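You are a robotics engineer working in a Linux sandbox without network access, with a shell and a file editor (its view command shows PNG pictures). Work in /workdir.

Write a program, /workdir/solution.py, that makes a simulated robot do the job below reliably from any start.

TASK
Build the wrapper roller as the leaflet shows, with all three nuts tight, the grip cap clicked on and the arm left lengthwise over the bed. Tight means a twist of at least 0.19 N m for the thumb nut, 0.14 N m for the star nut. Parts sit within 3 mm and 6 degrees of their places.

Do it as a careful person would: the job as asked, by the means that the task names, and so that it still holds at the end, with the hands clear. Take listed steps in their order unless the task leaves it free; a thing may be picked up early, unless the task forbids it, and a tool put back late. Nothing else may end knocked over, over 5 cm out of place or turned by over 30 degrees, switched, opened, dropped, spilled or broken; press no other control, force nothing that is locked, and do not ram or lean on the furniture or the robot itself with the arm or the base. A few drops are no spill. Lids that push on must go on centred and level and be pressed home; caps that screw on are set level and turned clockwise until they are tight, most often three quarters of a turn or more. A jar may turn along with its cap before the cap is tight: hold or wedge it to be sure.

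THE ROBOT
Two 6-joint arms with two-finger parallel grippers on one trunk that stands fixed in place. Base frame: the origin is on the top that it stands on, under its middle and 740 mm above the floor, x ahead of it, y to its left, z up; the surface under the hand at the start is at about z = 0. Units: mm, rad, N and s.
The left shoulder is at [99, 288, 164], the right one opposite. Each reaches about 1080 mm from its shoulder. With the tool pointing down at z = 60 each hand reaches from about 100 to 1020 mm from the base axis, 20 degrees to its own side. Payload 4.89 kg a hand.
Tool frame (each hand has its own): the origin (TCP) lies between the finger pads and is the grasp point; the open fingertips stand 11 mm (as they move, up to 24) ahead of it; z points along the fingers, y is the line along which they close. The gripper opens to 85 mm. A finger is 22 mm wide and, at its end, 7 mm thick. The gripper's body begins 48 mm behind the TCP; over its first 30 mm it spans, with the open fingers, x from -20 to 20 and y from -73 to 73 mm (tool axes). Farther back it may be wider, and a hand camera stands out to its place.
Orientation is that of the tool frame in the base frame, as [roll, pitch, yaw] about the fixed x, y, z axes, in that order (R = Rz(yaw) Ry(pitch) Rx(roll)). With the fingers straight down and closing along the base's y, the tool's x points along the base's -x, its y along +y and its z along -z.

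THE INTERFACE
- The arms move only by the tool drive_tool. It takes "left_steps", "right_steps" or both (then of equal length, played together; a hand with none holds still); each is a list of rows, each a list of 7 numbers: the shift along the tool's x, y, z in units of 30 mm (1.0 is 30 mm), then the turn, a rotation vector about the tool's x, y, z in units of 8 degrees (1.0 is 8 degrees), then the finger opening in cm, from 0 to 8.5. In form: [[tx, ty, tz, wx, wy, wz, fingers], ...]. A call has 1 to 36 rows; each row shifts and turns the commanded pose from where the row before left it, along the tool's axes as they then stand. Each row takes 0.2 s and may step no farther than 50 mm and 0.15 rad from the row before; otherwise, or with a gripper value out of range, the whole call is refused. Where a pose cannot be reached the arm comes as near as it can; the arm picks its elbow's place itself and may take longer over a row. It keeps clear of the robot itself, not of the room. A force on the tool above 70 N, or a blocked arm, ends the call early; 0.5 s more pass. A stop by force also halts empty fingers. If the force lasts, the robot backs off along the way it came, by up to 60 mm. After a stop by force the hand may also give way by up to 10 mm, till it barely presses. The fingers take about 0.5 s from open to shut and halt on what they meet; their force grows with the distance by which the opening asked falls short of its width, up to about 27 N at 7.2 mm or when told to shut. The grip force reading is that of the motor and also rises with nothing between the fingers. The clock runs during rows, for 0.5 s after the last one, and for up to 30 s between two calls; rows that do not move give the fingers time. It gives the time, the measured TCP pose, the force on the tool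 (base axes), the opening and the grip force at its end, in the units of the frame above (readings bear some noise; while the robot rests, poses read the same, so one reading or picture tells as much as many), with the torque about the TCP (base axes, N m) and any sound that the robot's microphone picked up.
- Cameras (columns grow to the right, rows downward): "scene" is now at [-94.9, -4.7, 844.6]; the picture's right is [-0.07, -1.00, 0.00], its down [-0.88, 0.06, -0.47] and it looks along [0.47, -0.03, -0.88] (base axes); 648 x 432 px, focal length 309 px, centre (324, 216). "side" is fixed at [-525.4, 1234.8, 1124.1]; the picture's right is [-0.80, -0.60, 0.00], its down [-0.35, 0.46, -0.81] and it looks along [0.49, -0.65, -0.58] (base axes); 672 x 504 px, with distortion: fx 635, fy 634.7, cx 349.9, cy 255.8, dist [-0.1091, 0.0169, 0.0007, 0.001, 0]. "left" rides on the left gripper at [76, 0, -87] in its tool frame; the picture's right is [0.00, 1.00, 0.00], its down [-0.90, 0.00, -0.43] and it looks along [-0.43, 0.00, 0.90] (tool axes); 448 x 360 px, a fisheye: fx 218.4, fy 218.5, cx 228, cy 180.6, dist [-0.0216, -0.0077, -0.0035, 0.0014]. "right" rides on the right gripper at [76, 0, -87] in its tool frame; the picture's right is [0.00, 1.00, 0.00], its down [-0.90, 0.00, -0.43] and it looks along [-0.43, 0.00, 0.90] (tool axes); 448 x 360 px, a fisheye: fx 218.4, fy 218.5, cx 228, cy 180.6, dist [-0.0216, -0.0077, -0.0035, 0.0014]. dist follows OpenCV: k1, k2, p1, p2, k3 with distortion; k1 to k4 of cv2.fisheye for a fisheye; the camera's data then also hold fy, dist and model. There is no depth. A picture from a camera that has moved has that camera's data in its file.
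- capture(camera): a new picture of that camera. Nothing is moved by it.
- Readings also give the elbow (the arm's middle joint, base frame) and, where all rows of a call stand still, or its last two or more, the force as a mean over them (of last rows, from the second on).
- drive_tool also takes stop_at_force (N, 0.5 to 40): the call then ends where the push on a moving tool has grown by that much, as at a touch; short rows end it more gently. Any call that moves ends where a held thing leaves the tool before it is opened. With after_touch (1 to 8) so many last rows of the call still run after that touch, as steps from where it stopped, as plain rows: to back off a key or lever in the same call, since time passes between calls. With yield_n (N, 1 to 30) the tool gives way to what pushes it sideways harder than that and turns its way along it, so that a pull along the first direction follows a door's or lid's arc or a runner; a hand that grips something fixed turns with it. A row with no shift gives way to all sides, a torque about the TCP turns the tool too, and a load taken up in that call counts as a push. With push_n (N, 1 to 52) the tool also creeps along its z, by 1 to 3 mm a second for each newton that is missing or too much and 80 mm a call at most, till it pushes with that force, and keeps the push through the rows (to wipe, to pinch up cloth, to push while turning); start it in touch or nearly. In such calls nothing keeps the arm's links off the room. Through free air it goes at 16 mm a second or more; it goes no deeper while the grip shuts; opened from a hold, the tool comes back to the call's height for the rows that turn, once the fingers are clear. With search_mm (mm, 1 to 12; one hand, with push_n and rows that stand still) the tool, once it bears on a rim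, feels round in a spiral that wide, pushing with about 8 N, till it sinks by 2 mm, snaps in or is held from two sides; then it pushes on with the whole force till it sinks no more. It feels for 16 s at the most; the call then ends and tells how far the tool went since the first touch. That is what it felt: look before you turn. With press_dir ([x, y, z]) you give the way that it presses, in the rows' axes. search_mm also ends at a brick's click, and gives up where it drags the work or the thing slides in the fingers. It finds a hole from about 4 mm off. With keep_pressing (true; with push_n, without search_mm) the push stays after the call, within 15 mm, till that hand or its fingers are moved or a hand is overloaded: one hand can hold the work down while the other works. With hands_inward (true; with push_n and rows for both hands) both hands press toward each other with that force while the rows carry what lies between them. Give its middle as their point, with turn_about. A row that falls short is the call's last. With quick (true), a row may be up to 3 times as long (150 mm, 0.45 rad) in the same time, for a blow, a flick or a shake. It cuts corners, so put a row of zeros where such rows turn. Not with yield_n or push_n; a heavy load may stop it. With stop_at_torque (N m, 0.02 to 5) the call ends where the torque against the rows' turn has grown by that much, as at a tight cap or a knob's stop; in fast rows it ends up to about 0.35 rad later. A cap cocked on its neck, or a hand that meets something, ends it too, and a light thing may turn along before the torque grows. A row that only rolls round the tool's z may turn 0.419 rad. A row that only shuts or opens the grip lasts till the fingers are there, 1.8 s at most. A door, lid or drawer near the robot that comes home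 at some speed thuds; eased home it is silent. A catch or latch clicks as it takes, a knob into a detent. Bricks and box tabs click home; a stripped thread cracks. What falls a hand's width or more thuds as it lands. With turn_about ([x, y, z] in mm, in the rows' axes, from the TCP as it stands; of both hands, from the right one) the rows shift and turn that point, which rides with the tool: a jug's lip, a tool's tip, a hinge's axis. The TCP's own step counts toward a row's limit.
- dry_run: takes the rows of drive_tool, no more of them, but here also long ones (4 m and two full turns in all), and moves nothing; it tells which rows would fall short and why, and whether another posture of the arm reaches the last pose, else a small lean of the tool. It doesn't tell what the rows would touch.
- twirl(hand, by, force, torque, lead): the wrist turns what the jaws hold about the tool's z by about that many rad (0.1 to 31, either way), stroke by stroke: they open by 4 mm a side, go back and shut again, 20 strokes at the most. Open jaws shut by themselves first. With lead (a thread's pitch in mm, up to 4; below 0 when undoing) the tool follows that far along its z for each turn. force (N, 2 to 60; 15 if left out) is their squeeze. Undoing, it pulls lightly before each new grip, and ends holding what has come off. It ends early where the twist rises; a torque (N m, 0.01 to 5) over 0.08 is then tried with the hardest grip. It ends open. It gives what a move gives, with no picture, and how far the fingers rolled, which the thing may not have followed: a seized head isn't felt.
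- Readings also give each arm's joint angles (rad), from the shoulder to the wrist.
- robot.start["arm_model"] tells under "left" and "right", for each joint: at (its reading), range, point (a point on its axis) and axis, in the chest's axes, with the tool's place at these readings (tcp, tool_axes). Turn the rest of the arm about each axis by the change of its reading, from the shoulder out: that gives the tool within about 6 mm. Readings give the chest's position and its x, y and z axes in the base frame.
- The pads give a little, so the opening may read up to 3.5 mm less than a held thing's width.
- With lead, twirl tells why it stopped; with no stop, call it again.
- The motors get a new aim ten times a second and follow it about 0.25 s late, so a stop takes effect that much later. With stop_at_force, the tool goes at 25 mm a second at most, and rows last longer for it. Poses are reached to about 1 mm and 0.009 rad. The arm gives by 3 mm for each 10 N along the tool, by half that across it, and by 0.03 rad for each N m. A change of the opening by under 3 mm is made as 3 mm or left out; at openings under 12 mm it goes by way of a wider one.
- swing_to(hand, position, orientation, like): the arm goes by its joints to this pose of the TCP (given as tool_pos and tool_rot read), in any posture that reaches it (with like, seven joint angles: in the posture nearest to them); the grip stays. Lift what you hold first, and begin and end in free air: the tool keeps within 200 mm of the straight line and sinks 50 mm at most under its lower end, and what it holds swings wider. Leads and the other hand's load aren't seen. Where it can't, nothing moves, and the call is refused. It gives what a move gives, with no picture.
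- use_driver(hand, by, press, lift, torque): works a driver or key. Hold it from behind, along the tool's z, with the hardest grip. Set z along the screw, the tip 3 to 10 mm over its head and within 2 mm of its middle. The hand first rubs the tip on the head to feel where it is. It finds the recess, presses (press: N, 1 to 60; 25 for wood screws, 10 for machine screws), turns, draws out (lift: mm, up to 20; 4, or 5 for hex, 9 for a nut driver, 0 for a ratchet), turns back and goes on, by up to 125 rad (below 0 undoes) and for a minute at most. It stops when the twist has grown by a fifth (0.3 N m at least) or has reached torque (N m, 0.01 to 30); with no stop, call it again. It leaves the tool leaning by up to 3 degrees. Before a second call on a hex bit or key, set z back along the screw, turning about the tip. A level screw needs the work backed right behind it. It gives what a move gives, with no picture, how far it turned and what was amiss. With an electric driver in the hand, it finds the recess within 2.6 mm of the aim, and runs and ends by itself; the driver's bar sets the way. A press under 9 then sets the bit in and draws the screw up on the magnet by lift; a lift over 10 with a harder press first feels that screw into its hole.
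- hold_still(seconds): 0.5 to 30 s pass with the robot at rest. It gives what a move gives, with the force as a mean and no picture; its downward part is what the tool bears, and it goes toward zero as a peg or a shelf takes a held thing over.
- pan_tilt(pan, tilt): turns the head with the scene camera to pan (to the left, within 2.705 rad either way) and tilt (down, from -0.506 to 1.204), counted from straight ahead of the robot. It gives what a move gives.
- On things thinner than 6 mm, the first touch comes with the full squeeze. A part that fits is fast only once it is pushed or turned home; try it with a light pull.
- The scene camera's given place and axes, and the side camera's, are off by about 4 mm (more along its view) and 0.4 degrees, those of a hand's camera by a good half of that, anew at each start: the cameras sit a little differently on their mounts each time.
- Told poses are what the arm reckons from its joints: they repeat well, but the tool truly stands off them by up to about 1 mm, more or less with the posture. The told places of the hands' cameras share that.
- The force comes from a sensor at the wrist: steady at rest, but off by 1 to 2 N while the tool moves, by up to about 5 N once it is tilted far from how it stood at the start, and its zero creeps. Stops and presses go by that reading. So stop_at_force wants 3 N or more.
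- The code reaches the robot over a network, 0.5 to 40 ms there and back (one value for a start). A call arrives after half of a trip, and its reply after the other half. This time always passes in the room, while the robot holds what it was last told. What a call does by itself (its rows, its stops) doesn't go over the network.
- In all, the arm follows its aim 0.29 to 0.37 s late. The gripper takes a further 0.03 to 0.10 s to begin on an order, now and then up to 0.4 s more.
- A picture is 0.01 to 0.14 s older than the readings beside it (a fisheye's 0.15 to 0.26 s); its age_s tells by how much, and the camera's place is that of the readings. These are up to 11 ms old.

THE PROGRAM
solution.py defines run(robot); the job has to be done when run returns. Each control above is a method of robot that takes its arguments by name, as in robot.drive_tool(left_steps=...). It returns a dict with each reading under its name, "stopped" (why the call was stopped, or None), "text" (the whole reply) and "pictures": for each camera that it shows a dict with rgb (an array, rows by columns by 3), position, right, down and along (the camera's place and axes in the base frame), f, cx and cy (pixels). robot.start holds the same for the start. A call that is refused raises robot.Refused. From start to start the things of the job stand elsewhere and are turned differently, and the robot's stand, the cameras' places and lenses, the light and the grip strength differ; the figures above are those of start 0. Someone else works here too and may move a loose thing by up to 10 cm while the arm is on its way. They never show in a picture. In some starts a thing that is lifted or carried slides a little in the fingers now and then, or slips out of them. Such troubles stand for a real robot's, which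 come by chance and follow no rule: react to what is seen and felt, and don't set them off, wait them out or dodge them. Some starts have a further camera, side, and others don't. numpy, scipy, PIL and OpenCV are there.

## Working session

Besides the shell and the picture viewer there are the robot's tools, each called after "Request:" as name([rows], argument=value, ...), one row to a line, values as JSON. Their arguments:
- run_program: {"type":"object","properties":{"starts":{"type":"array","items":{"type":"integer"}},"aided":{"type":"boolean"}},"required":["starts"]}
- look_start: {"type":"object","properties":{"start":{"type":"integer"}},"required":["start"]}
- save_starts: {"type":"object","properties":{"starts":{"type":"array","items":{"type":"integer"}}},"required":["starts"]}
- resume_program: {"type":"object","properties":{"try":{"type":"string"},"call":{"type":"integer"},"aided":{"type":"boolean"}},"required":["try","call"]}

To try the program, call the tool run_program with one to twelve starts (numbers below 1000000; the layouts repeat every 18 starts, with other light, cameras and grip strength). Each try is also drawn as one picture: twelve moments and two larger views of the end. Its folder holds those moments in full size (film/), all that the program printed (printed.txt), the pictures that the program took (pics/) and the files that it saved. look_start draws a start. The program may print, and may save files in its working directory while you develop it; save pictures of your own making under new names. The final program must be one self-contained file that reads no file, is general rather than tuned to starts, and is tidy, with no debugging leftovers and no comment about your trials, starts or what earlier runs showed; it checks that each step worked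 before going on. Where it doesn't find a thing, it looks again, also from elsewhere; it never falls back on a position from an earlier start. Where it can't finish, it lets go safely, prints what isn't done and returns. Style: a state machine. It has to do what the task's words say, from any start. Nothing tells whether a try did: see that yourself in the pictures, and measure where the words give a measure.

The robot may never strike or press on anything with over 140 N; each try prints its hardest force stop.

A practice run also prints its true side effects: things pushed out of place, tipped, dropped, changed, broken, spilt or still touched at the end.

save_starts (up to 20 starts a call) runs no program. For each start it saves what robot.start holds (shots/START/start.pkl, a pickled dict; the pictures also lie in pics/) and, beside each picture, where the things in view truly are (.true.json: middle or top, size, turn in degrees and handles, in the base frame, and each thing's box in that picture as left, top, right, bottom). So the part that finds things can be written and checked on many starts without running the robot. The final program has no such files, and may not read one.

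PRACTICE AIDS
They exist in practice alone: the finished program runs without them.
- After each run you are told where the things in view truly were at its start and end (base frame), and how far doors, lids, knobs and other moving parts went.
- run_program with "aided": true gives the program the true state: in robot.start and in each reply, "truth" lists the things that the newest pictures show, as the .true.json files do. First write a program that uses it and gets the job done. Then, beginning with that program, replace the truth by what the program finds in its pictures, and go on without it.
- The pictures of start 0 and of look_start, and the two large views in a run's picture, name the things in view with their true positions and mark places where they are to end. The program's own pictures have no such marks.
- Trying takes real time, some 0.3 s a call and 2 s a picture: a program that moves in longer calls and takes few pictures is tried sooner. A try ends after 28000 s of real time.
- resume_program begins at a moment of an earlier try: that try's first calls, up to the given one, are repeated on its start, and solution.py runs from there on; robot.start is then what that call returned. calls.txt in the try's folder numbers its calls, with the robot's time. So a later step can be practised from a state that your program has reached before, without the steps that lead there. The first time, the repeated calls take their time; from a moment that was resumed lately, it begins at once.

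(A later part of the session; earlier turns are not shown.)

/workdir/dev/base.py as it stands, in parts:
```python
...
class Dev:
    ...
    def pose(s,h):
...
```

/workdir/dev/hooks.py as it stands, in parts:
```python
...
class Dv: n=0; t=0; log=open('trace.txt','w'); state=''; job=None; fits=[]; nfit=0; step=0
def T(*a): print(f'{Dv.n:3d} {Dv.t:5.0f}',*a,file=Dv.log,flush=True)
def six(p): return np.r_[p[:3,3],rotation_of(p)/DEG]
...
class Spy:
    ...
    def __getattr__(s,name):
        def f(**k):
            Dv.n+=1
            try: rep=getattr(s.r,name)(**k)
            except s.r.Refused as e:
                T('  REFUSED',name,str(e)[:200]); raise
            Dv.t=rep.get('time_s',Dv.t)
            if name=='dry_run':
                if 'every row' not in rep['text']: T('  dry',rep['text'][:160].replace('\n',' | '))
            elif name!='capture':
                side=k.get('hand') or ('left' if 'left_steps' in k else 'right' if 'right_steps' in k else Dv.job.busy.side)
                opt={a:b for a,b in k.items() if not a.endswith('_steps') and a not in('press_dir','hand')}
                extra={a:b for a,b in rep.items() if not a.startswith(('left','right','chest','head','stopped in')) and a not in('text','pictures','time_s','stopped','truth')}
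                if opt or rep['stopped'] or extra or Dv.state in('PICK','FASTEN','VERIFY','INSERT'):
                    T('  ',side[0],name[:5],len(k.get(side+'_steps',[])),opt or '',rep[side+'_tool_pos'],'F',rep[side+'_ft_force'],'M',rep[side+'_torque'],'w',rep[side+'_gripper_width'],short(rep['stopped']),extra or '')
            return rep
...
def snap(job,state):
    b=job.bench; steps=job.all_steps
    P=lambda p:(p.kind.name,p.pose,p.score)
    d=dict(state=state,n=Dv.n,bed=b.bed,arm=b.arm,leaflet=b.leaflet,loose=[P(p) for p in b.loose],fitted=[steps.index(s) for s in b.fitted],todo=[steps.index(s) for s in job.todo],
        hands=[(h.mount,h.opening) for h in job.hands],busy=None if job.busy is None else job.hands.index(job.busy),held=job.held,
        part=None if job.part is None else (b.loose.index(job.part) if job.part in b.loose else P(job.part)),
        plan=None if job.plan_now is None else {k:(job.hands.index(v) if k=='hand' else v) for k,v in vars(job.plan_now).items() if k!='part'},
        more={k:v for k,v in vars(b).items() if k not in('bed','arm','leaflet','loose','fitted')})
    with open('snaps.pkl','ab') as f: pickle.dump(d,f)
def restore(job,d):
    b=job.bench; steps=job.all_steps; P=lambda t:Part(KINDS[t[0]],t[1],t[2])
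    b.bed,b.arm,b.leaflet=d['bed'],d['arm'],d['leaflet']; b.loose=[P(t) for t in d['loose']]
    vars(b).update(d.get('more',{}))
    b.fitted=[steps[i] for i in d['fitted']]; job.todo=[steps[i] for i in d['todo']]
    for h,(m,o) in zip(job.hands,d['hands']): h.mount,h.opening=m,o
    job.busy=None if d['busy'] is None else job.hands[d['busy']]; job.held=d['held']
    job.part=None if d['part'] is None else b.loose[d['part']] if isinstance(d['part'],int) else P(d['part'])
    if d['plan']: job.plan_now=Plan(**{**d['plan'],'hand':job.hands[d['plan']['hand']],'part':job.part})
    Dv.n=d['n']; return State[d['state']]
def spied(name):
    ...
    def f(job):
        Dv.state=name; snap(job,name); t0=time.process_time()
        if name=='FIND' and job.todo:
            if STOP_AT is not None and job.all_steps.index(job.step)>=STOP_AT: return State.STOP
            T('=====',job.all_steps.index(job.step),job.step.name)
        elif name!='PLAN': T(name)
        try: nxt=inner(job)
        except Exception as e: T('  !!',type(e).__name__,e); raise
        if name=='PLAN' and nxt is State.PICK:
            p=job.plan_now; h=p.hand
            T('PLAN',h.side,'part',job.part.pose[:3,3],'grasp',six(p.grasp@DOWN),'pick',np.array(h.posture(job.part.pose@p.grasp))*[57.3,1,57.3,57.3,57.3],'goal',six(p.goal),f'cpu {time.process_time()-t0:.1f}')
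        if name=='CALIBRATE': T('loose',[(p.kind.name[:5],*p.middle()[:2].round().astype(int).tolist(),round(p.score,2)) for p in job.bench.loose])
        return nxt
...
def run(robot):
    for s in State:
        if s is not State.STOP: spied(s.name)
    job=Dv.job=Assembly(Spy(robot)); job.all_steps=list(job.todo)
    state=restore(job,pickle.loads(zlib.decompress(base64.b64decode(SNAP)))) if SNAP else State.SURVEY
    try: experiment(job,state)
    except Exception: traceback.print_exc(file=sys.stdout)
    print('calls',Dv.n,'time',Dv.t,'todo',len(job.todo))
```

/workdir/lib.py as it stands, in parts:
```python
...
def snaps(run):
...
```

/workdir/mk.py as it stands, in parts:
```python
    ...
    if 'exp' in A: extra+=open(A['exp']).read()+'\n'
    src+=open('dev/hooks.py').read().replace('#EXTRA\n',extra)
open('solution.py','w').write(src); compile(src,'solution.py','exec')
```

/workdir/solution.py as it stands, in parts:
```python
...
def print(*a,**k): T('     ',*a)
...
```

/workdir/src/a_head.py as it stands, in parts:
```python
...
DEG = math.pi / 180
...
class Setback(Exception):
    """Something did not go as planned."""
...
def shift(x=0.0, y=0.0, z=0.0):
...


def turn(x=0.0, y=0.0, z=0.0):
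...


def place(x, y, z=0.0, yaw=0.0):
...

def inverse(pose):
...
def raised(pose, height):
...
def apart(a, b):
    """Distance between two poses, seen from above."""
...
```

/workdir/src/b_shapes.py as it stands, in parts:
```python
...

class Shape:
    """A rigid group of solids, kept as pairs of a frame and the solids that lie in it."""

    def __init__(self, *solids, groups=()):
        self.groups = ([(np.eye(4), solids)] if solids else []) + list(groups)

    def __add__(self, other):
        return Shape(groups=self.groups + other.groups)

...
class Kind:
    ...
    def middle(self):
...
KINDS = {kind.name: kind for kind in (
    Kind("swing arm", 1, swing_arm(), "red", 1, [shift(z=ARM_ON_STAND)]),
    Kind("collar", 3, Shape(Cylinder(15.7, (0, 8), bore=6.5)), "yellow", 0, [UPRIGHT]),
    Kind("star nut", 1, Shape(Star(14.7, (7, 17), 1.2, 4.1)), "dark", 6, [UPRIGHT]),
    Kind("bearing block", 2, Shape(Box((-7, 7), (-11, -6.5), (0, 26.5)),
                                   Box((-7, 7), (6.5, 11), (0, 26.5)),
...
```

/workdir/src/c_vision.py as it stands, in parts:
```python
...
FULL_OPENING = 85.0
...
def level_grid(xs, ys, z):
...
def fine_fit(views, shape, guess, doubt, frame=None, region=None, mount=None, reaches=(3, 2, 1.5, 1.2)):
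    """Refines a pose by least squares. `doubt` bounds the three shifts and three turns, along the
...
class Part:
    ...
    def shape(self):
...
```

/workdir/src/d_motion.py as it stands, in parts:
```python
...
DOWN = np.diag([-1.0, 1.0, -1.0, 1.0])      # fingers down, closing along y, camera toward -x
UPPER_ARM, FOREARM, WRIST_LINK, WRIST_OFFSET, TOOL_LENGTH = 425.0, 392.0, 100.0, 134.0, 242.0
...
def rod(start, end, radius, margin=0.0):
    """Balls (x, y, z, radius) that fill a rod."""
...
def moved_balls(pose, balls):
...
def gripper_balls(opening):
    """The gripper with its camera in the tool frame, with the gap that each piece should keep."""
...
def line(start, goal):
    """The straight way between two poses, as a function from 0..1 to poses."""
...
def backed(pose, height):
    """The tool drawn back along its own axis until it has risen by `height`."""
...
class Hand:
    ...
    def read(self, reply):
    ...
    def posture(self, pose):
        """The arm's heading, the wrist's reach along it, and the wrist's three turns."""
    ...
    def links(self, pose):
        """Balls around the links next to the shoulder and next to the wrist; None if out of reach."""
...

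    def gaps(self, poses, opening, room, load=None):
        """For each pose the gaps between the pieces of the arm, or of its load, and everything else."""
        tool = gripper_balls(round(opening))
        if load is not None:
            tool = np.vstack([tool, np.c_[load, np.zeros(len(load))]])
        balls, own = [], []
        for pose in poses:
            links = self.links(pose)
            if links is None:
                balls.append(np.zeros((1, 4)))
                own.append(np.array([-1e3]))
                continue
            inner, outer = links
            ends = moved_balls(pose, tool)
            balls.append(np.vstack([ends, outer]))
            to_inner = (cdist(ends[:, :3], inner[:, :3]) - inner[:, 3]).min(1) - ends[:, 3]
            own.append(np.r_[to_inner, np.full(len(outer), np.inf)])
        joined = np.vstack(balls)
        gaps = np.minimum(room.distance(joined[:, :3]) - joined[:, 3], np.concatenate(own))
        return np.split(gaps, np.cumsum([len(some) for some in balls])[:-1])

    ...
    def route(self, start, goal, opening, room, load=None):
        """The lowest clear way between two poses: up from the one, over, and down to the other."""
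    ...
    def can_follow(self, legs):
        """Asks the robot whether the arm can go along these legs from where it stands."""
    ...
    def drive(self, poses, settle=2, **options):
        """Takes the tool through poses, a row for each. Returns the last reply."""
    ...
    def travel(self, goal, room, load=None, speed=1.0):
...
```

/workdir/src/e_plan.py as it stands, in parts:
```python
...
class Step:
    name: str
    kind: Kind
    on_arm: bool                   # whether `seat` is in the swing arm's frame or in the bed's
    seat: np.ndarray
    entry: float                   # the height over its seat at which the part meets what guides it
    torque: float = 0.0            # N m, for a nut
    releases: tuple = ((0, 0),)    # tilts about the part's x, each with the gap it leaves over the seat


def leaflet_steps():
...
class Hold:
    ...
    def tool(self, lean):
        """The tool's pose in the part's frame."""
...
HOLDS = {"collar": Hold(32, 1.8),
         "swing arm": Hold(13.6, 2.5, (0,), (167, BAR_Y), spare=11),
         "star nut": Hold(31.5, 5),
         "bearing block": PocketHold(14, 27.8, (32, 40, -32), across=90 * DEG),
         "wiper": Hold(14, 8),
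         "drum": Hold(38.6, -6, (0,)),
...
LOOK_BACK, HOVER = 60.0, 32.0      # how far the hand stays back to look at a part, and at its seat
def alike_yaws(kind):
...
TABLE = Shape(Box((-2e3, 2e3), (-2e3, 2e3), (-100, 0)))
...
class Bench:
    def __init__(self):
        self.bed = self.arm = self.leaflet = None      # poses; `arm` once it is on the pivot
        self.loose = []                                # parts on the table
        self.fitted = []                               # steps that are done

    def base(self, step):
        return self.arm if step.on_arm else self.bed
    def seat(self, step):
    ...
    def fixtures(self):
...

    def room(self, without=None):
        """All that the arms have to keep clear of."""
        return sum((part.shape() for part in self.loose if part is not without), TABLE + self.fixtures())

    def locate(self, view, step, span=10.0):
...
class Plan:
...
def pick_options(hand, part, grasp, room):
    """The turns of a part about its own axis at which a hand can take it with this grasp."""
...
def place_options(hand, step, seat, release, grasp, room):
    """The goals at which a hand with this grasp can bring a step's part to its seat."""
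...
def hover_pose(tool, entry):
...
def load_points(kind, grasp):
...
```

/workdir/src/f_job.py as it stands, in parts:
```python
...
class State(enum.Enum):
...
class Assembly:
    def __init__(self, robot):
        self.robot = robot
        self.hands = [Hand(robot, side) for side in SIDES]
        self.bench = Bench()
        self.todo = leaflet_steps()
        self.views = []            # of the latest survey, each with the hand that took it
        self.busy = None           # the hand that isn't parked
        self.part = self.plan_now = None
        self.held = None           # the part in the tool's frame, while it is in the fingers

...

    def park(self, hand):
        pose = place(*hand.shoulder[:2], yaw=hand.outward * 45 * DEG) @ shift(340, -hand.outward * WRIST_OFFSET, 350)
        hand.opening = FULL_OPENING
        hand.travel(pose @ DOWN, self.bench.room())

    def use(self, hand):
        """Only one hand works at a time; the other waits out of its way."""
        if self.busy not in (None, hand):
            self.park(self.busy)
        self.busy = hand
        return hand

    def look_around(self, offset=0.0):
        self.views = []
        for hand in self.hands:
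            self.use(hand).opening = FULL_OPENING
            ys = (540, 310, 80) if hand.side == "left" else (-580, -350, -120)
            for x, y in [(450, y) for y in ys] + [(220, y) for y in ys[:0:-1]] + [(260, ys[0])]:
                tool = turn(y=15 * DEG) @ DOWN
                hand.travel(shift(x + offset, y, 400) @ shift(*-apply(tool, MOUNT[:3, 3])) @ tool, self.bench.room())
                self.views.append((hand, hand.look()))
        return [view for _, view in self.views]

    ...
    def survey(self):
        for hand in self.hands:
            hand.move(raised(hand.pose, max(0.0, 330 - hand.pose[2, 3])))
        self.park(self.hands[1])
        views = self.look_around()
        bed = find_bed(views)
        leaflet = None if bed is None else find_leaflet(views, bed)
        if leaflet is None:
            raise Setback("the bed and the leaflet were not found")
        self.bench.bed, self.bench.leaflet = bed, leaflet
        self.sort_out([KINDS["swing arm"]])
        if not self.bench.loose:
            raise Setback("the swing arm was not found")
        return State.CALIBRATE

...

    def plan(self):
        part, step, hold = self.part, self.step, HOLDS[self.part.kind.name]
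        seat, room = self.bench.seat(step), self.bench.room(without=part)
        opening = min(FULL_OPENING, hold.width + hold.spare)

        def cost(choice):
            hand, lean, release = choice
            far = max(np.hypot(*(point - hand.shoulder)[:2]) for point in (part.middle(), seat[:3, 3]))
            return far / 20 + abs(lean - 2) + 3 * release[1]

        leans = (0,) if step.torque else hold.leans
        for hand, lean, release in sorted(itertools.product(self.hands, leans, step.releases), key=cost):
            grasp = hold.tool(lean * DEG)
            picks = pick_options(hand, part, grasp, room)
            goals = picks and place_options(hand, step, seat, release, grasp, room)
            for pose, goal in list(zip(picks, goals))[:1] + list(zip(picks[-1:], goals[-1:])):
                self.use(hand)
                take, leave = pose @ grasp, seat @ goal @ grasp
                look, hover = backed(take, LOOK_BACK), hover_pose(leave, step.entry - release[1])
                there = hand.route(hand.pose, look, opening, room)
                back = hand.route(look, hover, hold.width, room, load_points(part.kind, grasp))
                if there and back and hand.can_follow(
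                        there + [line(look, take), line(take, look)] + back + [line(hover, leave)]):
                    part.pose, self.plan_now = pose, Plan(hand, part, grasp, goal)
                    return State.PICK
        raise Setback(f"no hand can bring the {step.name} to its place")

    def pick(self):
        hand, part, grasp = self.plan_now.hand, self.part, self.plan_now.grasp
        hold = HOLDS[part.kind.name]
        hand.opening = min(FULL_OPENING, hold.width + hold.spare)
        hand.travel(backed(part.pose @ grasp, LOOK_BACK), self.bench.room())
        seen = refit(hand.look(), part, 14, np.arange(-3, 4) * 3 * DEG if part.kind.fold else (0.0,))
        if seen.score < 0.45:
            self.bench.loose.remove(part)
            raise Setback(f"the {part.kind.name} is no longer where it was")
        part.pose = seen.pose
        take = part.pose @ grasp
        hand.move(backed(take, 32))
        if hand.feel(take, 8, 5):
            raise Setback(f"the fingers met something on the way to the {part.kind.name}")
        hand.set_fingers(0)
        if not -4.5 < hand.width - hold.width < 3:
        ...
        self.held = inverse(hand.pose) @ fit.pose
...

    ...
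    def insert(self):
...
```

```bash
cd /workdir && python3 - <<'E'
s=open('dev/hooks.py').read()
s=s.replace("def T(*a): print(f'{Dv.n:3d} {Dv.t:5.0f}',*a,file=Dv.log,flush=True)","_print=print\ndef T(*a): _print(f'{Dv.n:3d} {Dv.t:5.0f}',*a,file=Dv.log,flush=True)\ndef print(*a): T('     >',*a)")
s=s.replace("    print('calls',Dv.n","    _print('calls',Dv.n").replace("traceback.print_exc(file=sys.stdout)","traceback.print_exc(limit=-4,file=sys.stdout)")
s=s.replace("rep[side+'_tool_pos'],'F',rep[side+'_ft_force'],'M'","rep[side+'_tool_pos'],'F',rep.get(side+'_mean force',rep[side+'_ft_force']),'M'")
s=s.replace("'stopped in'))","'stopped in','stops so'))")
s=s.replace("opt={a:b for","opt={a.replace('stop_at_',''):b for")
open('dev/hooks.py','w').write(s)
E
cat > dev/x1.py <<'E'
def experiment(job,state):
    Dv.n=90
    def fasten():
        snap(job,'FASTEN'); return State.STOP
    job.fasten=fasten
    job.run(State.INSERT)
E
python3 mk.py snap=010:89 exp=dev/x1.py
```

```text
runs/010_start0 CARRY 89 step [1]
```

Request:
resume_program(try="010_start0", call=90)

```text
start 0: the program ran to its end; ended at 217 s after 33 calls; force stops 0; side effects: none; picture: runs/014_start0/film.png
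truly, at the start (base frame, mm): roller bed middle [408.0, 29.0, 30.0], turned -86.0 degrees; swing arm middle [216.0, 24.0, 61.0], turned -92.0 degrees; brass collar middle [325.0, 274.0, 4.0], turned -171.0 degrees; brass collar middle [490.0, 347.0, 4.0], turned -50.0 degrees; brass collar middle [417.0, 461.0, 4.0], turned 170.0 degrees; bearing block middle [261.0, 300.0, 13.0], turned -173.0 degrees; bearing cover middle [317.0, 399.0, 5.0], turned 28.0 degrees; bearing block middle [549.0, 383.0, 13.0], turned -52.0 degrees; bearing cover middle [256.0, 466.0, 5.0], turned -112.0 degrees; dough wiper middle [289.0, -455.0, 13.0], turned -11.0 degrees; steel drum middle [471.0, -303.0, 27.0], turned 15.0 degrees; wooden grip middle [426.0, 394.0, 38.0], turned 149.0 degrees; thumb nut middle [251.0, -265.0, 8.0], turned 74.0 degrees; thumb nut middle [378.0, -307.0, 8.0], turned 61.0 degrees; star nut middle [183.0, -291.0, 9.0], turned -158.0 degrees; grip cap middle [235.0, 394.0, 8.0], turned 74.0 degrees
truly, at the end (base frame, mm): roller bed middle [408.0, 29.0, 30.0], turned -86.0 degrees; swing arm middle [411.0, 38.0, 68.0], turned -86.0 degrees; brass collar middle [398.0, 183.0, 44.0], turned 177.0 degrees; brass collar middle [398.0, 183.0, 14.0], turned -45.0 degrees; brass collar middle [417.0, 461.0, 4.0], turned 170.0 degrees; bearing block middle [261.0, 300.0, 13.0], turned -173.0 degrees; bearing cover middle [317.0, 399.0, 5.0], turned 28.0 degrees; bearing block middle [549.0, 383.0, 13.0], turned -52.0 degrees; bearing cover middle [256.0, 466.0, 5.0], turned -112.0 degrees; dough wiper middle [289.0, -455.0, 13.0], turned -11.0 degrees; steel drum middle [471.0, -303.0, 27.0], turned 15.0 degrees; wooden grip middle [426.0, 394.0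, 38.0], turned 149.0 degrees; thumb nut middle [251.0, -265.0, 8.0], turned 74.0 degrees; thumb nut middle [378.0, -307.0, 8.0], turned 61.0 degrees; star nut middle [183.0, -291.0, 9.0], turned -158.0 degrees; grip cap middle [235.0, 394.0, 8.0], turned 74.0 degrees
calls 123 time 216.3 todo 12
```

```bash
cd /workdir && cut -c1-190 runs/014_start0/trace.txt
```

```text
 90     0 INSERT
 91     0    fit 1 check_hold q=0.76 seen=0.33 d= [ 0.17 -0.01  0.1  -0.25 -0.22 -0.12] at [398.97 183.11  91.71] -86.4
 92   165    l drive 5  [440.4, 17.8, 92.0] F [-0.39, -0.26, -2.55] M [0.01, -0.12, -0.02] w 14.0  
 93   168    l drive 12 {'force': 5} [440.9, 17.4, 77.0] F [-0.3, 0.27, -2.38] M [-0.08, -0.07, 0.0] w 14.0  
 94   170    l drive 7 {'force': 5} [440.0, 18.7, 73.5] F [-0.19, -0.04, -2.54] M [0.0, -0.09, -0.01] w 14.0  
 94   170      > [0. 0.] 28.8 [-0.8  0.8 29.3] [ 0.1 -0.2  0.4]
 95   172    l drive 7 {'force': 5} [440.1, 18.0, 70.2] F [-0.53, 3.28, -2.18] M [0.16, -0.04, -0.05] w 14.0  
 95   172      > [ 0.1 -0.1] 25.3 [-0.1  0.1 25.1] [-0.5  3.   0.8]
 96   174    l drive 8 {'force': 5} [440.5, 18.3, 70.2] F [-0.3, 0.59, -2.94] M [-0.09, -0.07, 0.02] w 14.0  
 96   174      > [-0.2  0.8] 25.3 [ 0.1  0.2 24.1] [-0.2  0.3 -0.2]
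 97   176    l drive 7 {'force': 5} [440.3, 18.5, 67.3] F [-0.71, 0.19, -3.27] M [-0.04, -0.14, -0.01] w 14.0  
 97   176      > [-0.3  1. ] 21.8 [-0.2  0.6 22.7] [ 0.1  0.2 -0. ]
 98   178    l drive 7 {'force': 5} [439.8, 19.3, 62.5] F [-0.52, -0.15, -2.64] M [-0.02, -0.06, -0.01] w 14.0  
 98   178      > [-0.2  1. ] 18.3 [-0.7  1.4 17.9] [ 0.2 -0.2  0.4]
 99   180    l drive 6 {'force': 5} [439.9, 19.2, 59.8] F [-0.1, -0.04, -2.46] M [0.0, -0.05, -0.01] w 14.0  
 99   180      > [-0.2  0.9] 14.8 [-0.6  1.3 15.2] [ 0.1 -0.3  0.4]
100   182    l drive 7 {'force': 5} [440.7, 18.6, 56.0] F [-0.32, 0.33, -2.08] M [-0.01, -0.05, 0.0] w 14.0  
100   182      > [-0.1  0.8] 11.3 [ 0.2  0.7 11.4] [0.  0.  0.2]
101   184    l drive 7 {'force': 5} [439.9, 18.6, 52.4] F [-0.19, 0.64, -2.45] M [-0.13, -0.09, 0.01] w 14.0  
101   184      > [-0.1  0.8] 7.8 [-0.6  0.7  7.8] [-0.1  0.3 -0.3]
102   186    l drive 7 {'force': 5} [440.1, 18.5, 49.8] F [-0.22, 0.33, -2.08] M [-0.05, -0.08, 0.0] w 14.0  
102   186      > [-0.2  1. ] 4.3 [-0.4  0.6  5.2] [0.  0.  0.1]
103   188    l drive 7 {'force': 5} [440.1, 19.4, 45.2] F [-0.91, -1.11, -1.88] M [0.08, -0.01, 0.15] w 14.0  
103   188      > [-0.2  1. ] 0.8 [ 0.6  1.5 -0.9] [-0.6 -1.3  0.8]
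103   188 VERIFY
104   190    l drive 3  [440.0, 19.3, 45.2] F [-0.59, -0.48, -0.46] M [0.06, -0.06, -0.01] w 21.6  
105   192    l drive 7  [440.9, 19.2, 104.8] F [-0.12, 0.08, -0.7] M [0.01, -0.03, -0.02] w 21.6  
106   192    fit 2 verify q=0.75 seen=0.58 d= [ 0.18 -0.63 -0.5  -0.15  0.15  0.11] at [397.89 184.53  16.74] -86.2
106   192 ===== 2 upper pivot collar
107   192 PLAN left part [325.62 274.25  -0.  ] grasp [ 0.   0.  25.2  0.   0.   0. ] pick [ -2.51 271.73  -0.     0.   -12.5 ] goal [ 0.  0.  0.  0.  0. 60.] cpu 0.2
107   192 PICK
108   196    l drive 19  [325.1, 273.8, 86.7] F [0.12, 0.34, -0.19] M [-0.03, 0.01, 0.0] w 48.4  
109   196    fit 3 pick q=0.87 seen=1.00 d= [-0.31  0.37 -0.    0.   -0.   -0.  ] at [324.43 274.62  -0.  ] -15.0
110   198    l drive 5  [324.6, 274.6, 56.7] F [0.28, -0.24, -0.26] M [0.05, 0.06, 0.0] w 48.4  
111   200    l drive 8 {'force': 8} [324.2, 274.6, 25.1] F [-0.52, 0.13, -0.08] M [0.0, -0.08, -0.01] w 48.4  
112   202    l drive 3  [324.2, 274.6, 25.1] F [-0.63, 0.21, -0.01] M [-0.04, -0.08, -0.01] w 29.6  
113   202    fit 4 pick q=0.79 seen=0.72 d= [ 0.11  0.72 -0.    0.    0.    0.  ] at [324.54 275.34  -0.  ] -15.0
114   204    l drive 8  [324.6, 274.6, 86.0] F [-0.42, 0.47, -1.31] M [-0.07, -0.06, -0.01] w 29.6  
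114   204 CARRY
115   207 INSERT
116   207    fit 5 check_hold q=0.68 seen=0.71 d= [0.02 0.06 0.   0.   0.   0.  ] at [397.73 182.6   92.3 ] -26.2
116   207    fit 6 locate q=0.85 seen=0.79 d= [ 0.49 -0.23 -0.   -0.   -0.    0.07] at [397.75 183.5    0.12] -86.0
117   209    l drive 5  [397.3, 183.0, 90.8] F [-0.04, -0.13, -0.53] M [0.01, -0.04, 0.0] w 29.6  
118   213    l drive 20 {'force': 5} [397.3, 183.1, 65.0] F [-1.0, 0.0, 0.4] M [0.0, -0.11, -0.01] w 29.6 row 18: TOUCH 
118   213 VERIFY
119   214    l drive 3  [397.3, 183.1, 65.0] F [-0.77, -0.13, 0.23] M [-0.01, -0.08, 0.0] w 40.0  
120   216    l drive 7  [396.8, 183.2, 124.5] F [-0.97, 0.43, -0.59] M [-0.09, -0.15, -0.03] w 40.0  
121   216    fit 7 verify q=0.67 seen=0.96 d= [ 0.48 -0.08  0.19  0.06 -0.02 -0.  ] at [398.14 183.22  39.31] -26.1
121   216 ===== 3 star nut
122   216   dry left hand would fall short: row 9, 10, 11, 12, 13, 14, 15 (row 9: the arm would meet the other arm; short by 28.0 mm and 0.035 rad; another posture of the arm r
123   216   dry left hand would fall short: row 11, 12, 13, 14, 15, 16, 17 (row 11: the arm would meet the other arm; short by 32.0 mm and 0.122 rad; another posture of the arm
123   216   !! Setback no hand can bring the star nut to its place
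123   216      > PLAN: no hand can bring the star nut to its place
123   216 RECOVER
```

```bash
cd /workdir && cat dryplan.py; cat > t2.py <<'E'
from lib import *
class R:
    start=pickle.load(open('shots/0/start.pkl','rb'))
d=[d for d in snaps('014') if d['state']=='PLAN'][-1]
job=Assembly(R); steps=job.all_steps=list(job.todo); b=job.bench
b.bed,b.arm,b.leaflet=d['bed'],d['arm'],d['leaflet']; b.loose=[Part(KINDS[t[0]],t[1],t[2]) for t in d['loose']]; b.fitted=[steps[i] for i in d['fitted']]
part=b.loose[d['part']]; h=job.hands[1]; hold=HOLDS['star nut']; room=b.room(without=part)
for lean in (0,15,-15,25,-25):
  g=hold.tool(lean*DEG)
  for yaw in alike_yaws(part.kind):
    ps=[backed(part.pose@turn(z=yaw)@g,k) for k in (2.5,30,60)]
    print(lean,np.array(h.posture(ps[0]))*[57,1,57,57,57],[round(x.min()) for x in h.gaps(ps,47,room)],[x.argmin() for x in h.gaps(ps,47,room)][0])
print(len(gripper_balls(47)),len(place_options(h,steps[3],b.seat(steps[3]),(0,0),hold.tool(0),room)))
E
python3 t2.py | head -14;python3 t2.py | tail -1
```

```text
# offline check of the planner on the true layouts
from lib import *
class Fake:
    class Refused(Exception): pass
    def __init__(s,st): s.start=pickle.load(open(f'shots/{st}/start.pkl','rb'))
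    def dry_run(s,**k): return dict(text='every row is in reach')
def fake_follow(self,legs,speed=1): self.pose=legs[-1](1)
Hand.follow=fake_follow
for st in map(int,sys.argv[1:]):
    T=truth(st); job=Assembly(Fake(st)); b=job.bench; t0=time.time()
    t=[t for t in T if t['name']=='roller bed'][0]; b.bed=place(*t['centre'][:2],0,t['yaw']*DEG)@shift(-155); b.leaflet=place(t['centre'][0]+105,t['centre'][1]+10)
    for k in KINDS.values():
        for t in T:
            if t['name']==NAME[k.name]: b.loose.append(Part(k,place(*t['centre'][:2],0,(t['yaw']+90*(k.name=='drum'))*DEG)@k.rests[0]@shift(*((-146,-3,0) if k.name=='swing arm' else (0,0,0)))))
    for h in job.hands: h.pose=raised(h.pose,100); job.park(h)
    out=[]
    while job.todo:
        job.find()
        try:
            job.plan(); p=job.plan_now; tool=b.seat(job.step)@p.goal@p.grasp; p.hand.pose=backed(tool,60)
            lean=round(rotation_of(turn(z=-HOLDS[job.part.kind.name].across)@p.grasp@DOWN)[1]/DEG)
            out.append(p.hand.side[0]+(str(lean) if lean else '')+(f'g{p.goal[2,3]:.0f}' if p.goal[2,3] else ''))
        except Setback as e: out.append('X('+job.step.name+')')
        b.loose.remove(job.part)
        if job.step.kind.name=='swing arm': b.arm=b.seat(job.step)
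        b.fitted.append(job.todo.pop(0))
    print(st,*out,round(time.time()-t0))
0 [ -2.34 119.49   0.     0.    51.89] [-1000, -16, -14] 0
0 [ -2.34 119.49   0.     0.   111.58] [-1000, 2, -4] 0
0 [ -2.34 119.49   0.     0.   171.27] [-1000, -1000, -1000] 0
0 [  -2.34  119.49    0.      0.   -127.18] [-1000, 13, 7] 0
0 [ -2.34 119.49   0.     0.   -67.49] [-1000, 2, -4] 0
0 [ -2.34 119.49   0.     0.    -7.8 ] [-1000, -45, -42] 0
15 [ 13.74 205.16  12.17  -8.7   34.87] [10, 33, 46] 21
15 [ 23.37 170.17   0.98 -14.89  85.74] [10, 37, 49] 21
15 [  5.6   73.82 -14.38  -4.03 163.83] [-1000, -1000, -1000] 0
15 [-46.07   0.     1.62  14.84 -83.25] [-1000, -1000, -1000] 0
15 [-31.21  90.61  11.73   9.29 -37.66] [-1000, -1000, -1000] 0
15 [ -5.16 178.09  14.87   1.29  -4.82] [-21, -17, -1] 9
-15 [-46.07   0.     1.62  14.84  95.82] [-1000, -1000, -1000] 0
-15 [-31.21  90.61  11.73   9.29 141.41] [-1000, -1000, -1000] 0
162 4
```

```bash
cd /workdir && python3 - <<'E'
def sub(f,*pairs):
    s=open(f).read()
    for a,b in zip(pairs[::2],pairs[1::2]):
        assert s.count(a)==1,(f,a,s.count(a)); s=s.replace(a,b)
    open(f,'w').write(s)
open('sub.py','w').write('''def sub(f,*pairs):
    s=open(f).read()
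    for a,b in zip(pairs[::2],pairs[1::2]):
        assert s.count(a)==1,(f,a,s.count(a)); s=s.replace(a,b)
    open(f,'w').write(s)
def between(f,a,b,new):
    s=open(f).read(); assert s.count(a)==1,(f,a,s.count(a)); i=s.index(a); j=s.index(b,i) if b else len(s)
    open(f,'w').write(s[:i]+new+s[j:])
''')
exec(open('sub.py').read())
sub('src/b_shapes.py','class Shape:','''class Balls:
    """Balls, as rows of x, y, z and radius; only to keep clear of."""

    def __init__(self, balls):
        self.balls = balls

    def distance(self, points):
        return (cdist(points, self.balls[:, :3]) - self.balls[:, 3]).min(1)


class Shape:''')
sub('src/d_motion.py','''(cdist(ends[:, :3], inner[:, :3]) - inner[:, 3]).min(1) - ends[:, 3]''','''Balls(inner).distance(ends[:, :3]) - ends[:, 3]''',
'''    def gaps(self, poses''','''    def body(self, pose):
        """The room that the whole arm takes up."""
        gripper = moved_balls(pose, rod((0, 0, -40), (0, 0, -130), 85))
        return Shape(Balls(np.vstack([gripper, *(self.links(pose) or ())])))

    def rest(self, heading):
        """A pose high up and out of the other arm's way."""
        out = shift(380, -self.outward * WRIST_OFFSET, 350)
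        return place(*self.shoulder[:2], yaw=self.outward * heading) @ out @ DOWN

    def gaps(self, poses''')
sub('src/e_plan.py','''        self.fitted = []                               # steps that are done
''','''        self.fitted = []                               # steps that are done
        self.idle = Shape()                            # the arm that waits
''',
'''    def room(self, without=None):
        """All that the arms have to keep clear of."""
        return sum((part.shape() for part in self.loose if part is not without), TABLE + self.fixtures())
''','''    def things(self, without=None):
        return sum((part.shape() for part in self.loose if part is not without), self.fixtures())

    def room(self, without=None, idle=None):
        """All that the working arm has to keep clear of."""
        return TABLE + self.things(without) + (self.idle if idle is None else idle)

    def aside(self, part, hands):
        """A step that puts a part down on a free spot of the table that is easy to reach."""
        spots = level_grid(np.arange(230, 480, 15), np.arange(-480, 481, 15), 15).reshape(-1, 3)
        free = np.minimum(self.things(part).distance(spots) - np.ptp(part.kind.hull, axis=0)[:2].max() / 2, 75)
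        reach = np.minimum(cdist(spots[:, :2], [hand.shoulder[:2] for hand in hands]).min(1), 330)
        spot = spots[(free + 0.5 * reach - 0.05 * np.linalg.norm(spots - part.middle(), axis=1)).argmax()]
        seat = inverse(self.bed) @ shift(*spot[:2]) @ part.kind.rests[0]
        return Step(part.kind.name, part.kind, False, seat, 0.0, aside=True)
''',
'''each with the gap it leaves over the seat
''','''each with the gap it leaves over the seat
    aside: bool = False            # whether the part is only put down, to be taken anew
''')
between('src/f_job.py','    def park(self, hand):','    def look_around','''    def other(self, hand):
        return self.hands[1 - self.hands.index(hand)]

    def rest_pose(self, hand, spot=None):
        """Where a hand waits so that the other can work at a spot."""
        poses = [hand.rest(heading * DEG) for heading in (45, 110, 10)]
        if spot is None:
            return poses[0]
        column = spot + np.linspace((0, 0, 0), (0, 0, 400), 9)
        return max(poses, key=lambda pose: min(hand.body(pose).distance(column).min(), 130))

    def use(self, hand, spot=None):
        """Only one hand works at a time; the other waits out of its way."""
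        other = self.other(hand)
        rest = self.rest_pose(other, spot)
        if apart(other.pose, rest) > 20:
            other.opening = FULL_OPENING
            other.travel(rest, self.bench.room(idle=Shape()))
        self.hand, self.bench.idle = hand, other.body(rest)
        return hand

''')
between('src/f_job.py','    def plan(self):','    def pick(self):','''    def plan(self):
        part, step, hold = self.part, self.step, HOLDS[self.part.kind.name]
        seat, opening = self.bench.seat(step), min(FULL_OPENING, hold.width + hold.spare)

        def cost(choice):
            hand, lean, release = choice
            far = max(np.hypot(*(point - hand.shoulder)[:2]) for point in (part.middle(), seat[:3, 3]))
            return far / 20 + abs(lean - 2) + 3 * release[1]

        leans = (0,) if step.torque else hold.leans
        for hand, lean, release in sorted(itertools.product(self.hands, leans, step.releases), key=cost):
            other, grasp = self.other(hand), hold.tool(lean * DEG)
            room = self.bench.room(part, other.body(self.rest_pose(other, part.middle())))
            picks = pick_options(hand, part, grasp, room)
            goals = picks and place_options(hand, step, seat, release, grasp, room)
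            for pose, goal in list(zip(picks, goals))[:1] + list(zip(picks[-1:], goals[-1:])):
                self.use(hand, part.middle())
                take, leave = pose @ grasp, seat @ goal @ grasp
                look, hover = backed(take, LOOK_BACK), hover_pose(leave, step.entry - release[1])
                there = hand.route(hand.pose, look, opening, room)
                back = hand.route(look, hover, hold.width, room, load_points(part.kind, grasp))
                if there and back and hand.can_follow(
                        there + [line(look, take), line(take, look)] + back + [line(hover, leave)]):
                    part.pose, self.plan_now = pose, Plan(hand, part, grasp, goal)
                    return State.PICK
        if step.aside:
            raise Setback(f"no hand can take the {step.name}")
        self.todo.insert(0, self.bench.aside(part, self.hands))
        return State.PLAN

''')
sub('src/f_job.py','''        self.busy = None           # the hand that isn't parked
''','''        self.hand = None           # the hand that works
''','''        self.park(self.hands[1])
''','','''        self.park(self.busy)
''','''        self.use(self.other(self.hand))
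''')
s=open('dev/hooks.py').read().replace('job.busy','job.hand').replace("todo=[steps.index(s) for s in job.todo]","todo=[steps.index(s) for s in job.todo if s in steps]").replace("'loose','fitted')","'loose','fitted','idle')")
s=s.replace("    Dv.n=d['n']; return","    if job.hand: b.idle=job.other(job.hand).body(job.other(job.hand).pose)\n    Dv.n=d['n']; return")
s=s.replace("if name=='FIND' and job.todo:","if name=='FIND' and job.todo and not job.step.aside:")
open('dev/hooks.py','w').write(s)
sub('dryplan.py','h.pose=raised(h.pose,100); job.park(h)','h.pose=h.rest(45*DEG)',
'''        except Setback as e: out.append('X('+job.step.name+')')
        b.loose.remove(job.part)
''','''            if abs(job.other(p.hand).posture(job.other(p.hand).pose)[0])/DEG//1 not in(44,45): out[-1]+='*'
            if job.step.aside: job.part.pose=b.seat(job.todo.pop(0))@p.goal; out[-1]+='>'; continue
        except Setback as e:
            out.append('X('+job.step.name+')')
            if job.step.aside: job.todo.pop(0)
        b.loose.remove(job.part)
''','job.plan(); p=','''while job.plan() is State.PLAN: pass
            p=''')
E
(python3 dryplan.py 0 1 2 3 4 5 6 7 8 > v/d1.txt 2>&1 &  python3 dryplan.py 9 10 11 12 13 14 15 16 17 > v/d2.txt 2>&1; wait); cat v/d1.txt v/d2.txt
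```

```text
0 l l l l* l32 l32 r rg8 l l15 r r l25 l r* 4
1 l r l r l32 r32 r rg8 l35 r* r r r25 l r* 5
2 r* r l15 r l32 l32 r-15 rg18 l l r r l25 l l-15 5
3 l15 l l r l32 l32 r rg8 l r* r r l25 l r* 5
4 l l l r l32 l32 l* lg8 l l l r l25 l l 4
5 l l l15 r l32 r32* l* rg8 l l r r l25 l l 5
6 l l l r l32 l32 r rg8 l l r r l25 l r* 4
7 l l l r l32 l32 l* rg8 l l r r l25 l r* 5
8 l l l r l32 l32 r rg8 l l r r r25* l l 5
9 l l l l* l32 l32 r rg8 l r* r r r25 l l 4
10 l l l15 r l32 l32 l* rg8 l15 l r r l25 l l 4
11 l r r r r32 r32 r rg18 r r r r r25 r r* 5
12 r-15 l l15 r l32 l32 l* rg8 l l r r l25 r* l 6
13 l l l r l32 l32 r15 rg8 l l r r l25 l r 5
14 l l* l15 r-15> l l32 l32 r rg18 l15 l l* r15> r l25 l r15* 10
15 r r r r r32 r32 r rg18 r r r r r25 r r* 5
16 l l l r l32 l32 l* rg8 l l r r r25 l l 5
17 l l l15 r l32 l32 l* rg8 l l l r l25 l l 4
```

```bash
cd /workdir && cat > dev/x1.py <<'E'
def experiment(job,state):
    def fasten():
        snap(job,'FASTEN'); h=job.hand; Dv.state='FASTEN'
        def show(): 
            p=h.pose@job.held; T('     nut',(inverse(job.bench.seat(job.step))@p)[:3,3],'roll',h.posture(h.pose)[4]/DEG)
        show(); h.look()
        base=h.pose.copy()
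        for k in range(1):
            goal=raised(base,-1.0)
            r=h.drive([goal@turn(z=a*DEG) for a in range(0,121,10)],stop_at_torque=0.1); show()
        h.look()
        return State.STOP
    job.fasten=fasten
    job.run(state)
E
python3 mk.py snap=014:121:FIND exp=dev/x1.py
```

```text
runs/014_start0 FIND 121 step [3]
```

Request:
resume_program(try="014_start0", call=121)

```text
start 0: the program ran to its end; ended at 250 s after 17 calls; force stops 0; side effects: sr knob is still touched; picture: runs/015_start0/film.png
truly, at the start (base frame, mm): roller bed middle [408.0, 29.0, 30.0], turned -86.0 degrees; swing arm middle [216.0, 24.0, 61.0], turned -92.0 degrees; brass collar middle [325.0, 274.0, 4.0], turned -171.0 degrees; brass collar middle [490.0, 347.0, 4.0], turned -50.0 degrees; brass collar middle [417.0, 461.0, 4.0], turned 170.0 degrees; bearing block middle [261.0, 300.0, 13.0], turned -173.0 degrees; bearing cover middle [317.0, 399.0, 5.0], turned 28.0 degrees; bearing block middle [549.0, 383.0, 13.0], turned -52.0 degrees; bearing cover middle [256.0, 466.0, 5.0], turned -112.0 degrees; dough wiper middle [289.0, -455.0, 13.0], turned -11.0 degrees; steel drum middle [471.0, -303.0, 27.0], turned 15.0 degrees; wooden grip middle [426.0, 394.0, 38.0], turned 149.0 degrees; thumb nut middle [251.0, -265.0, 8.0], turned 74.0 degrees; thumb nut middle [378.0, -307.0, 8.0], turned 61.0 degrees; star nut middle [183.0, -291.0, 9.0], turned -158.0 degrees; grip cap middle [235.0, 394.0, 8.0], turned 74.0 degrees
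truly, at the end (base frame, mm): roller bed middle [408.0, 29.0, 30.0], turned -86.0 degrees; swing arm middle [411.0, 38.0, 68.0], turned -86.0 degrees; brass collar middle [398.0, 183.0, 44.0], turned 177.0 degrees; brass collar middle [398.0, 183.0, 14.0], turned -45.0 degrees; brass collar middle [417.0, 461.0, 4.0], turned 170.0 degrees; bearing block middle [261.0, 300.0, 13.0], turned -173.0 degrees; bearing cover middle [317.0, 399.0, 5.0], turned 28.0 degrees; bearing block middle [549.0, 383.0, 13.0], turned -52.0 degrees; bearing cover middle [256.0, 466.0, 5.0], turned -112.0 degrees; dough wiper middle [289.0, -455.0, 13.0], turned -11.0 degrees; steel drum middle [471.0, -303.0, 27.0], turned 15.0 degrees; wooden grip middle [426.0, 394.0, 38.0], turned 149.0 degrees; thumb nut middle [251.0, -265.0, 8.0], turned 74.0 degrees; thumb nut middle [378.0, -307.0, 8.0], turned 61.0 degrees; star nut middle [397.0, 182.0, 69.0], turned -176.0 degrees; grip cap middle [235.0, 394.0, 8.0], turned 74.0 degrees
calls 138 time 250.2 todo 12
```

```bash
cd /workdir && cut -c1-190 runs/015_start0/trace.txt; cat > pics.py <<'E'
# pics.py RUN i j ... : crops of the program's pictures (indices into the sorted list, negative from the end)
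import sys,glob,cv2,numpy as np
fs=sorted(f for f in glob.glob(f'runs/{sys.argv[1]}*/pics/*.png') if 'left' in f or 'right' in f)
ims=[cv2.imread(fs[int(i)]) for i in sys.argv[2:] if i!='full']
ims=[cv2.resize(i,None,fx=1.3,fy=1.3,interpolation=cv2.INTER_CUBIC) if 'full' in sys.argv else cv2.resize(i[110:270,148:308],None,fx=2.4,fy=2.4,interpolation=cv2.INTER_CUBIC) for i in ims]
n=2 if 'full' in sys.argv else min(4,len(ims))
while len(ims)%n: ims.append(ims[0]*0)
cv2.imwrite('v/a.png',np.vstack([np.hstack(ims[i:i+n]) for i in range(0,len(ims),n)]))
E
python3 pics.py 015 -4 -3 -2 -1
```

```text
121     0 ===== 3 star nut
123   221 PLAN left part [ 184.89 -291.02    0.  ] grasp [ 0.    0.   28.43  0.    0.    0.  ] pick [-69.35 709.36   0.    -0.    -0.86] goal [  0.   0.   0.   0.   0. 120.] cpu 0.3
123   221 PICK
124   227    l drive 26  [184.3, -291.4, 89.3] F [-0.13, 0.27, -0.51] M [-0.06, -0.01, 0.0] w 48.0  
125   227    fit 1 pick q=0.75 seen=1.00 d= [-0.38 -0.1   0.    0.   -0.   -0.48] at [ 182.76 -290.25    0.  ] -67.7
126   228    l drive 5  [182.6, -290.2, 60.4] F [-0.05, 0.56, -0.09] M [-0.06, -0.01, 0.0] w 48.0  
127   231    l drive 8 {'force': 8} [182.8, -289.6, 28.6] F [-0.3, 0.16, -0.37] M [-0.05, -0.08, -0.01] w 48.0  
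128   232    l drive 3  [182.8, -289.6, 28.7] F [-0.41, 0.27, -0.28] M [-0.01, -0.07, -0.01] w 32.0  
129   232    fit 2 pick q=0.71 seen=1.00 d= [ 0.31  0.51 -0.    0.    0.   -0.31] at [ 183.07 -289.74    0.  ] -68.0
130   234    l drive 8  [182.6, -290.1, 88.3] F [-0.64, 0.32, -1.13] M [-0.05, -0.15, -0.03] w 32.0  
130   234 CARRY
132   243 INSERT
133   243    fit 3 check_hold q=0.85 seen=1.00 d= [-0.59  0.22 -0.    0.   -0.    0.27] at [400.36 183.09  92.7 ] 33.7
133   243    fit 4 locate q=0.75 seen=0.66 d= [ 0.53  0.05 -0.   -0.    0.    0.  ] at [397.84 182.97   0.12] -85.9
134   245    l drive 5  [396.9, 182.4, 94.0] F [0.2, -0.02, -0.03] M [-0.01, 0.02, 0.0] w 32.0  
135   247    l drive 14 {'force': 4} [398.1, 182.4, 89.5] F [-0.4, -0.4, 0.4] M [0.05, -0.05, -0.01] w 32.0 row 7: TOUCH 
135   247      nut [-0.11  0.77 13.67] roll 50.98526460540425
137   250    l drive 15 {'torque': 0.1} [397.3, 182.7, 89.3] F [-1.9, 4.14, 3.22] M [0.11, -0.02, -0.01] w 32.0  
137   250      nut [ 1.15 -0.25 13.48] roll -69.27055558910202
```

View /workdir/v/a.png

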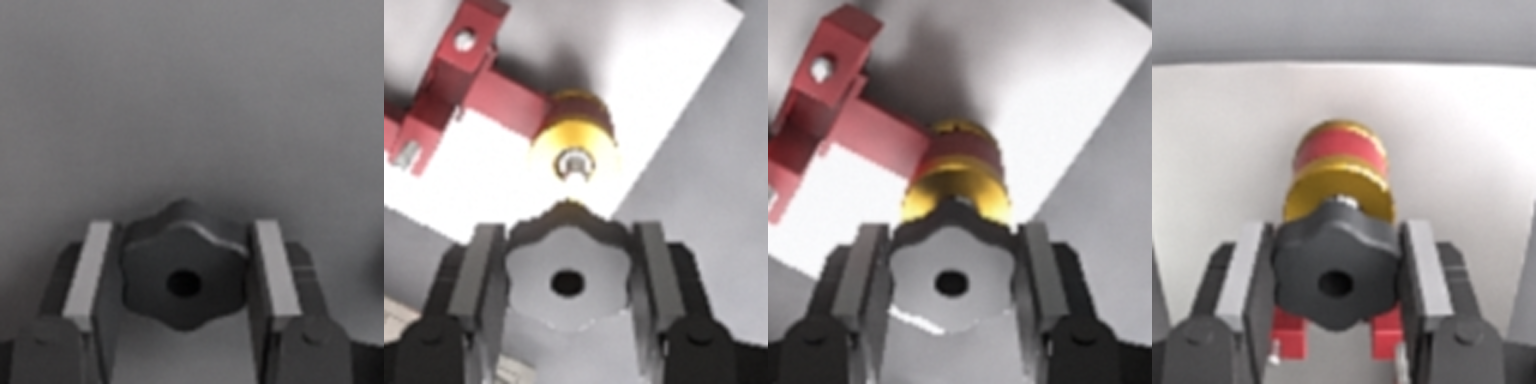

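```bash
cd /workdir && cat > dev/x1.py <<'E'
def experiment(job,state):
    h=job.hand; Dv.state='FASTEN'
    def show(): 
        p=h.pose@job.held; T('     nut',(inverse(job.bench.seat(job.step))@p)[:3,3],'roll',h.posture(h.pose)[4]/DEG)
    def see():
        v=h.look(); f=fine_fit([v],job.part.kind.shape,h.pose@job.held,[1,1,3,0.01,0.01,0.3],reaches=(5,4,3,2,1.5))
    for by in (6.3,12,20):
        r=h.read(job.robot.twirl(hand=h.side,by=by,torque=0.2,lead=1.25)); show(); h.opening=h.width; see()
E
python3 mk.py snap=015:135:FASTEN exp=dev/x1.py
```

```text
runs/015_start0 FASTEN 135 step [3]
```

Request:
resume_program(try="015_start0", call=135)

```text
start 0: the program ran to its end; ended at 379 s after 6 calls; force stops 0; side effects: none; picture: runs/016_start0/film.png
truly, at the start (base frame, mm): roller bed middle [408.0, 29.0, 30.0], turned -86.0 degrees; swing arm middle [216.0, 24.0, 61.0], turned -92.0 degrees; brass collar middle [325.0, 274.0, 4.0], turned -171.0 degrees; brass collar middle [490.0, 347.0, 4.0], turned -50.0 degrees; brass collar middle [417.0, 461.0, 4.0], turned 170.0 degrees; bearing block middle [261.0, 300.0, 13.0], turned -173.0 degrees; bearing cover middle [317.0, 399.0, 5.0], turned 28.0 degrees; bearing block middle [549.0, 383.0, 13.0], turned -52.0 degrees; bearing cover middle [256.0, 466.0, 5.0], turned -112.0 degrees; dough wiper middle [289.0, -455.0, 13.0], turned -11.0 degrees; steel drum middle [471.0, -303.0, 27.0], turned 15.0 degrees; wooden grip middle [426.0, 394.0, 38.0], turned 149.0 degrees; thumb nut middle [251.0, -265.0, 8.0], turned 74.0 degrees; thumb nut middle [378.0, -307.0, 8.0], turned 61.0 degrees; star nut middle [183.0, -291.0, 9.0], turned -158.0 degrees; grip cap middle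 [235.0, 394.0, 8.0], turned 74.0 degrees
truly, at the end (base frame, mm): roller bed middle [408.0, 29.0, 30.0], turned -86.0 degrees; swing arm middle [410.0, 38.0, 68.0], turned -86.0 degrees; brass collar middle [397.0, 183.0, 44.0], turned 177.0 degrees; brass collar middle [397.0, 183.0, 14.0], turned -45.0 degrees; brass collar middle [417.0, 461.0, 4.0], turned 170.0 degrees; bearing block middle [261.0, 300.0, 13.0], turned -173.0 degrees; bearing cover middle [317.0, 399.0, 5.0], turned 28.0 degrees; bearing block middle [549.0, 383.0, 13.0], turned -52.0 degrees; bearing cover middle [256.0, 466.0, 5.0], turned -112.0 degrees; dough wiper middle [289.0, -455.0, 13.0], turned -11.0 degrees; steel drum middle [471.0, -303.0, 27.0], turned 15.0 degrees; wooden grip middle [426.0, 394.0, 38.0], turned 149.0 degrees; thumb nut middle [251.0, -265.0, 8.0], turned 74.0 degrees; thumb nut middle [378.0, -307.0, 8.0], turned 61.0 degrees; star nut middle [397.0, 183.0, 59.0], turned 103.0 degrees; grip cap middle [235.0, 394.0, 8.0], turned 74.0 degrees
calls 141 time 378.6 todo 12
```

```bash
cd /workdir && cut -c1-420 runs/016_start0/trace.txt; python3 pics.py 016 -3 -2 -1
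```

```text
136   266    l twirl 0 {'by': 6.3, 'torque': 0.2, 'lead': 1.25} [396.2, 182.5, 88.5] F [-0.43, 0.88, -0.26] M [-0.14, -0.02, -0.01] w 48.0  {'fingers rolled': 6.301, 'strokes': 3}
136   266      nut [ 1.06 -2.35 12.68] roll -129.6717991807303
137   266    fit 1 see q=0.28 seen=1.00 d= [ 0.28  0.27  1.76  0.04 -0.01  9.95] at [395.49 181.36  61.56] -136.7
138   317    l twirl 0 {'by': 12, 'torque': 0.2, 'lead': 1.25} [396.8, 183.1, 85.7] F [-0.12, 0.44, 0.04] M [-0.1, -0.01, 0.0] w 48.0  {'fingers rolled': 12.008, 'strokes': 5}
138   317      nut [ 0.53 -1.17  9.87] roll -97.30352718764276
139   317    fit 2 see q=0.67 seen=1.00 d= [-1.61 -0.24 -3.31  0.19 -0.18 -1.95] at [397.13 183.95  53.69] -116.3
140   379    l twirl 0 {'by': 20, 'torque': 0.2, 'lead': 1.25} [397.0, 183.7, 82.1] F [-0.01, -0.15, 0.13] M [0.02, -0.01, 0.0] w 48.0  {'fingers rolled': 16.581, 'strokes': 6}
140   379      nut [ 0.14 -1.62  6.29] roll -148.7001940709954
141   379    fit 3 see q=0.72 seen=1.00 d= [-0.73 -0.53 -3.7  -0.03  0.18 -1.93] at [396.79 183.38  49.7 ] -166.9
```

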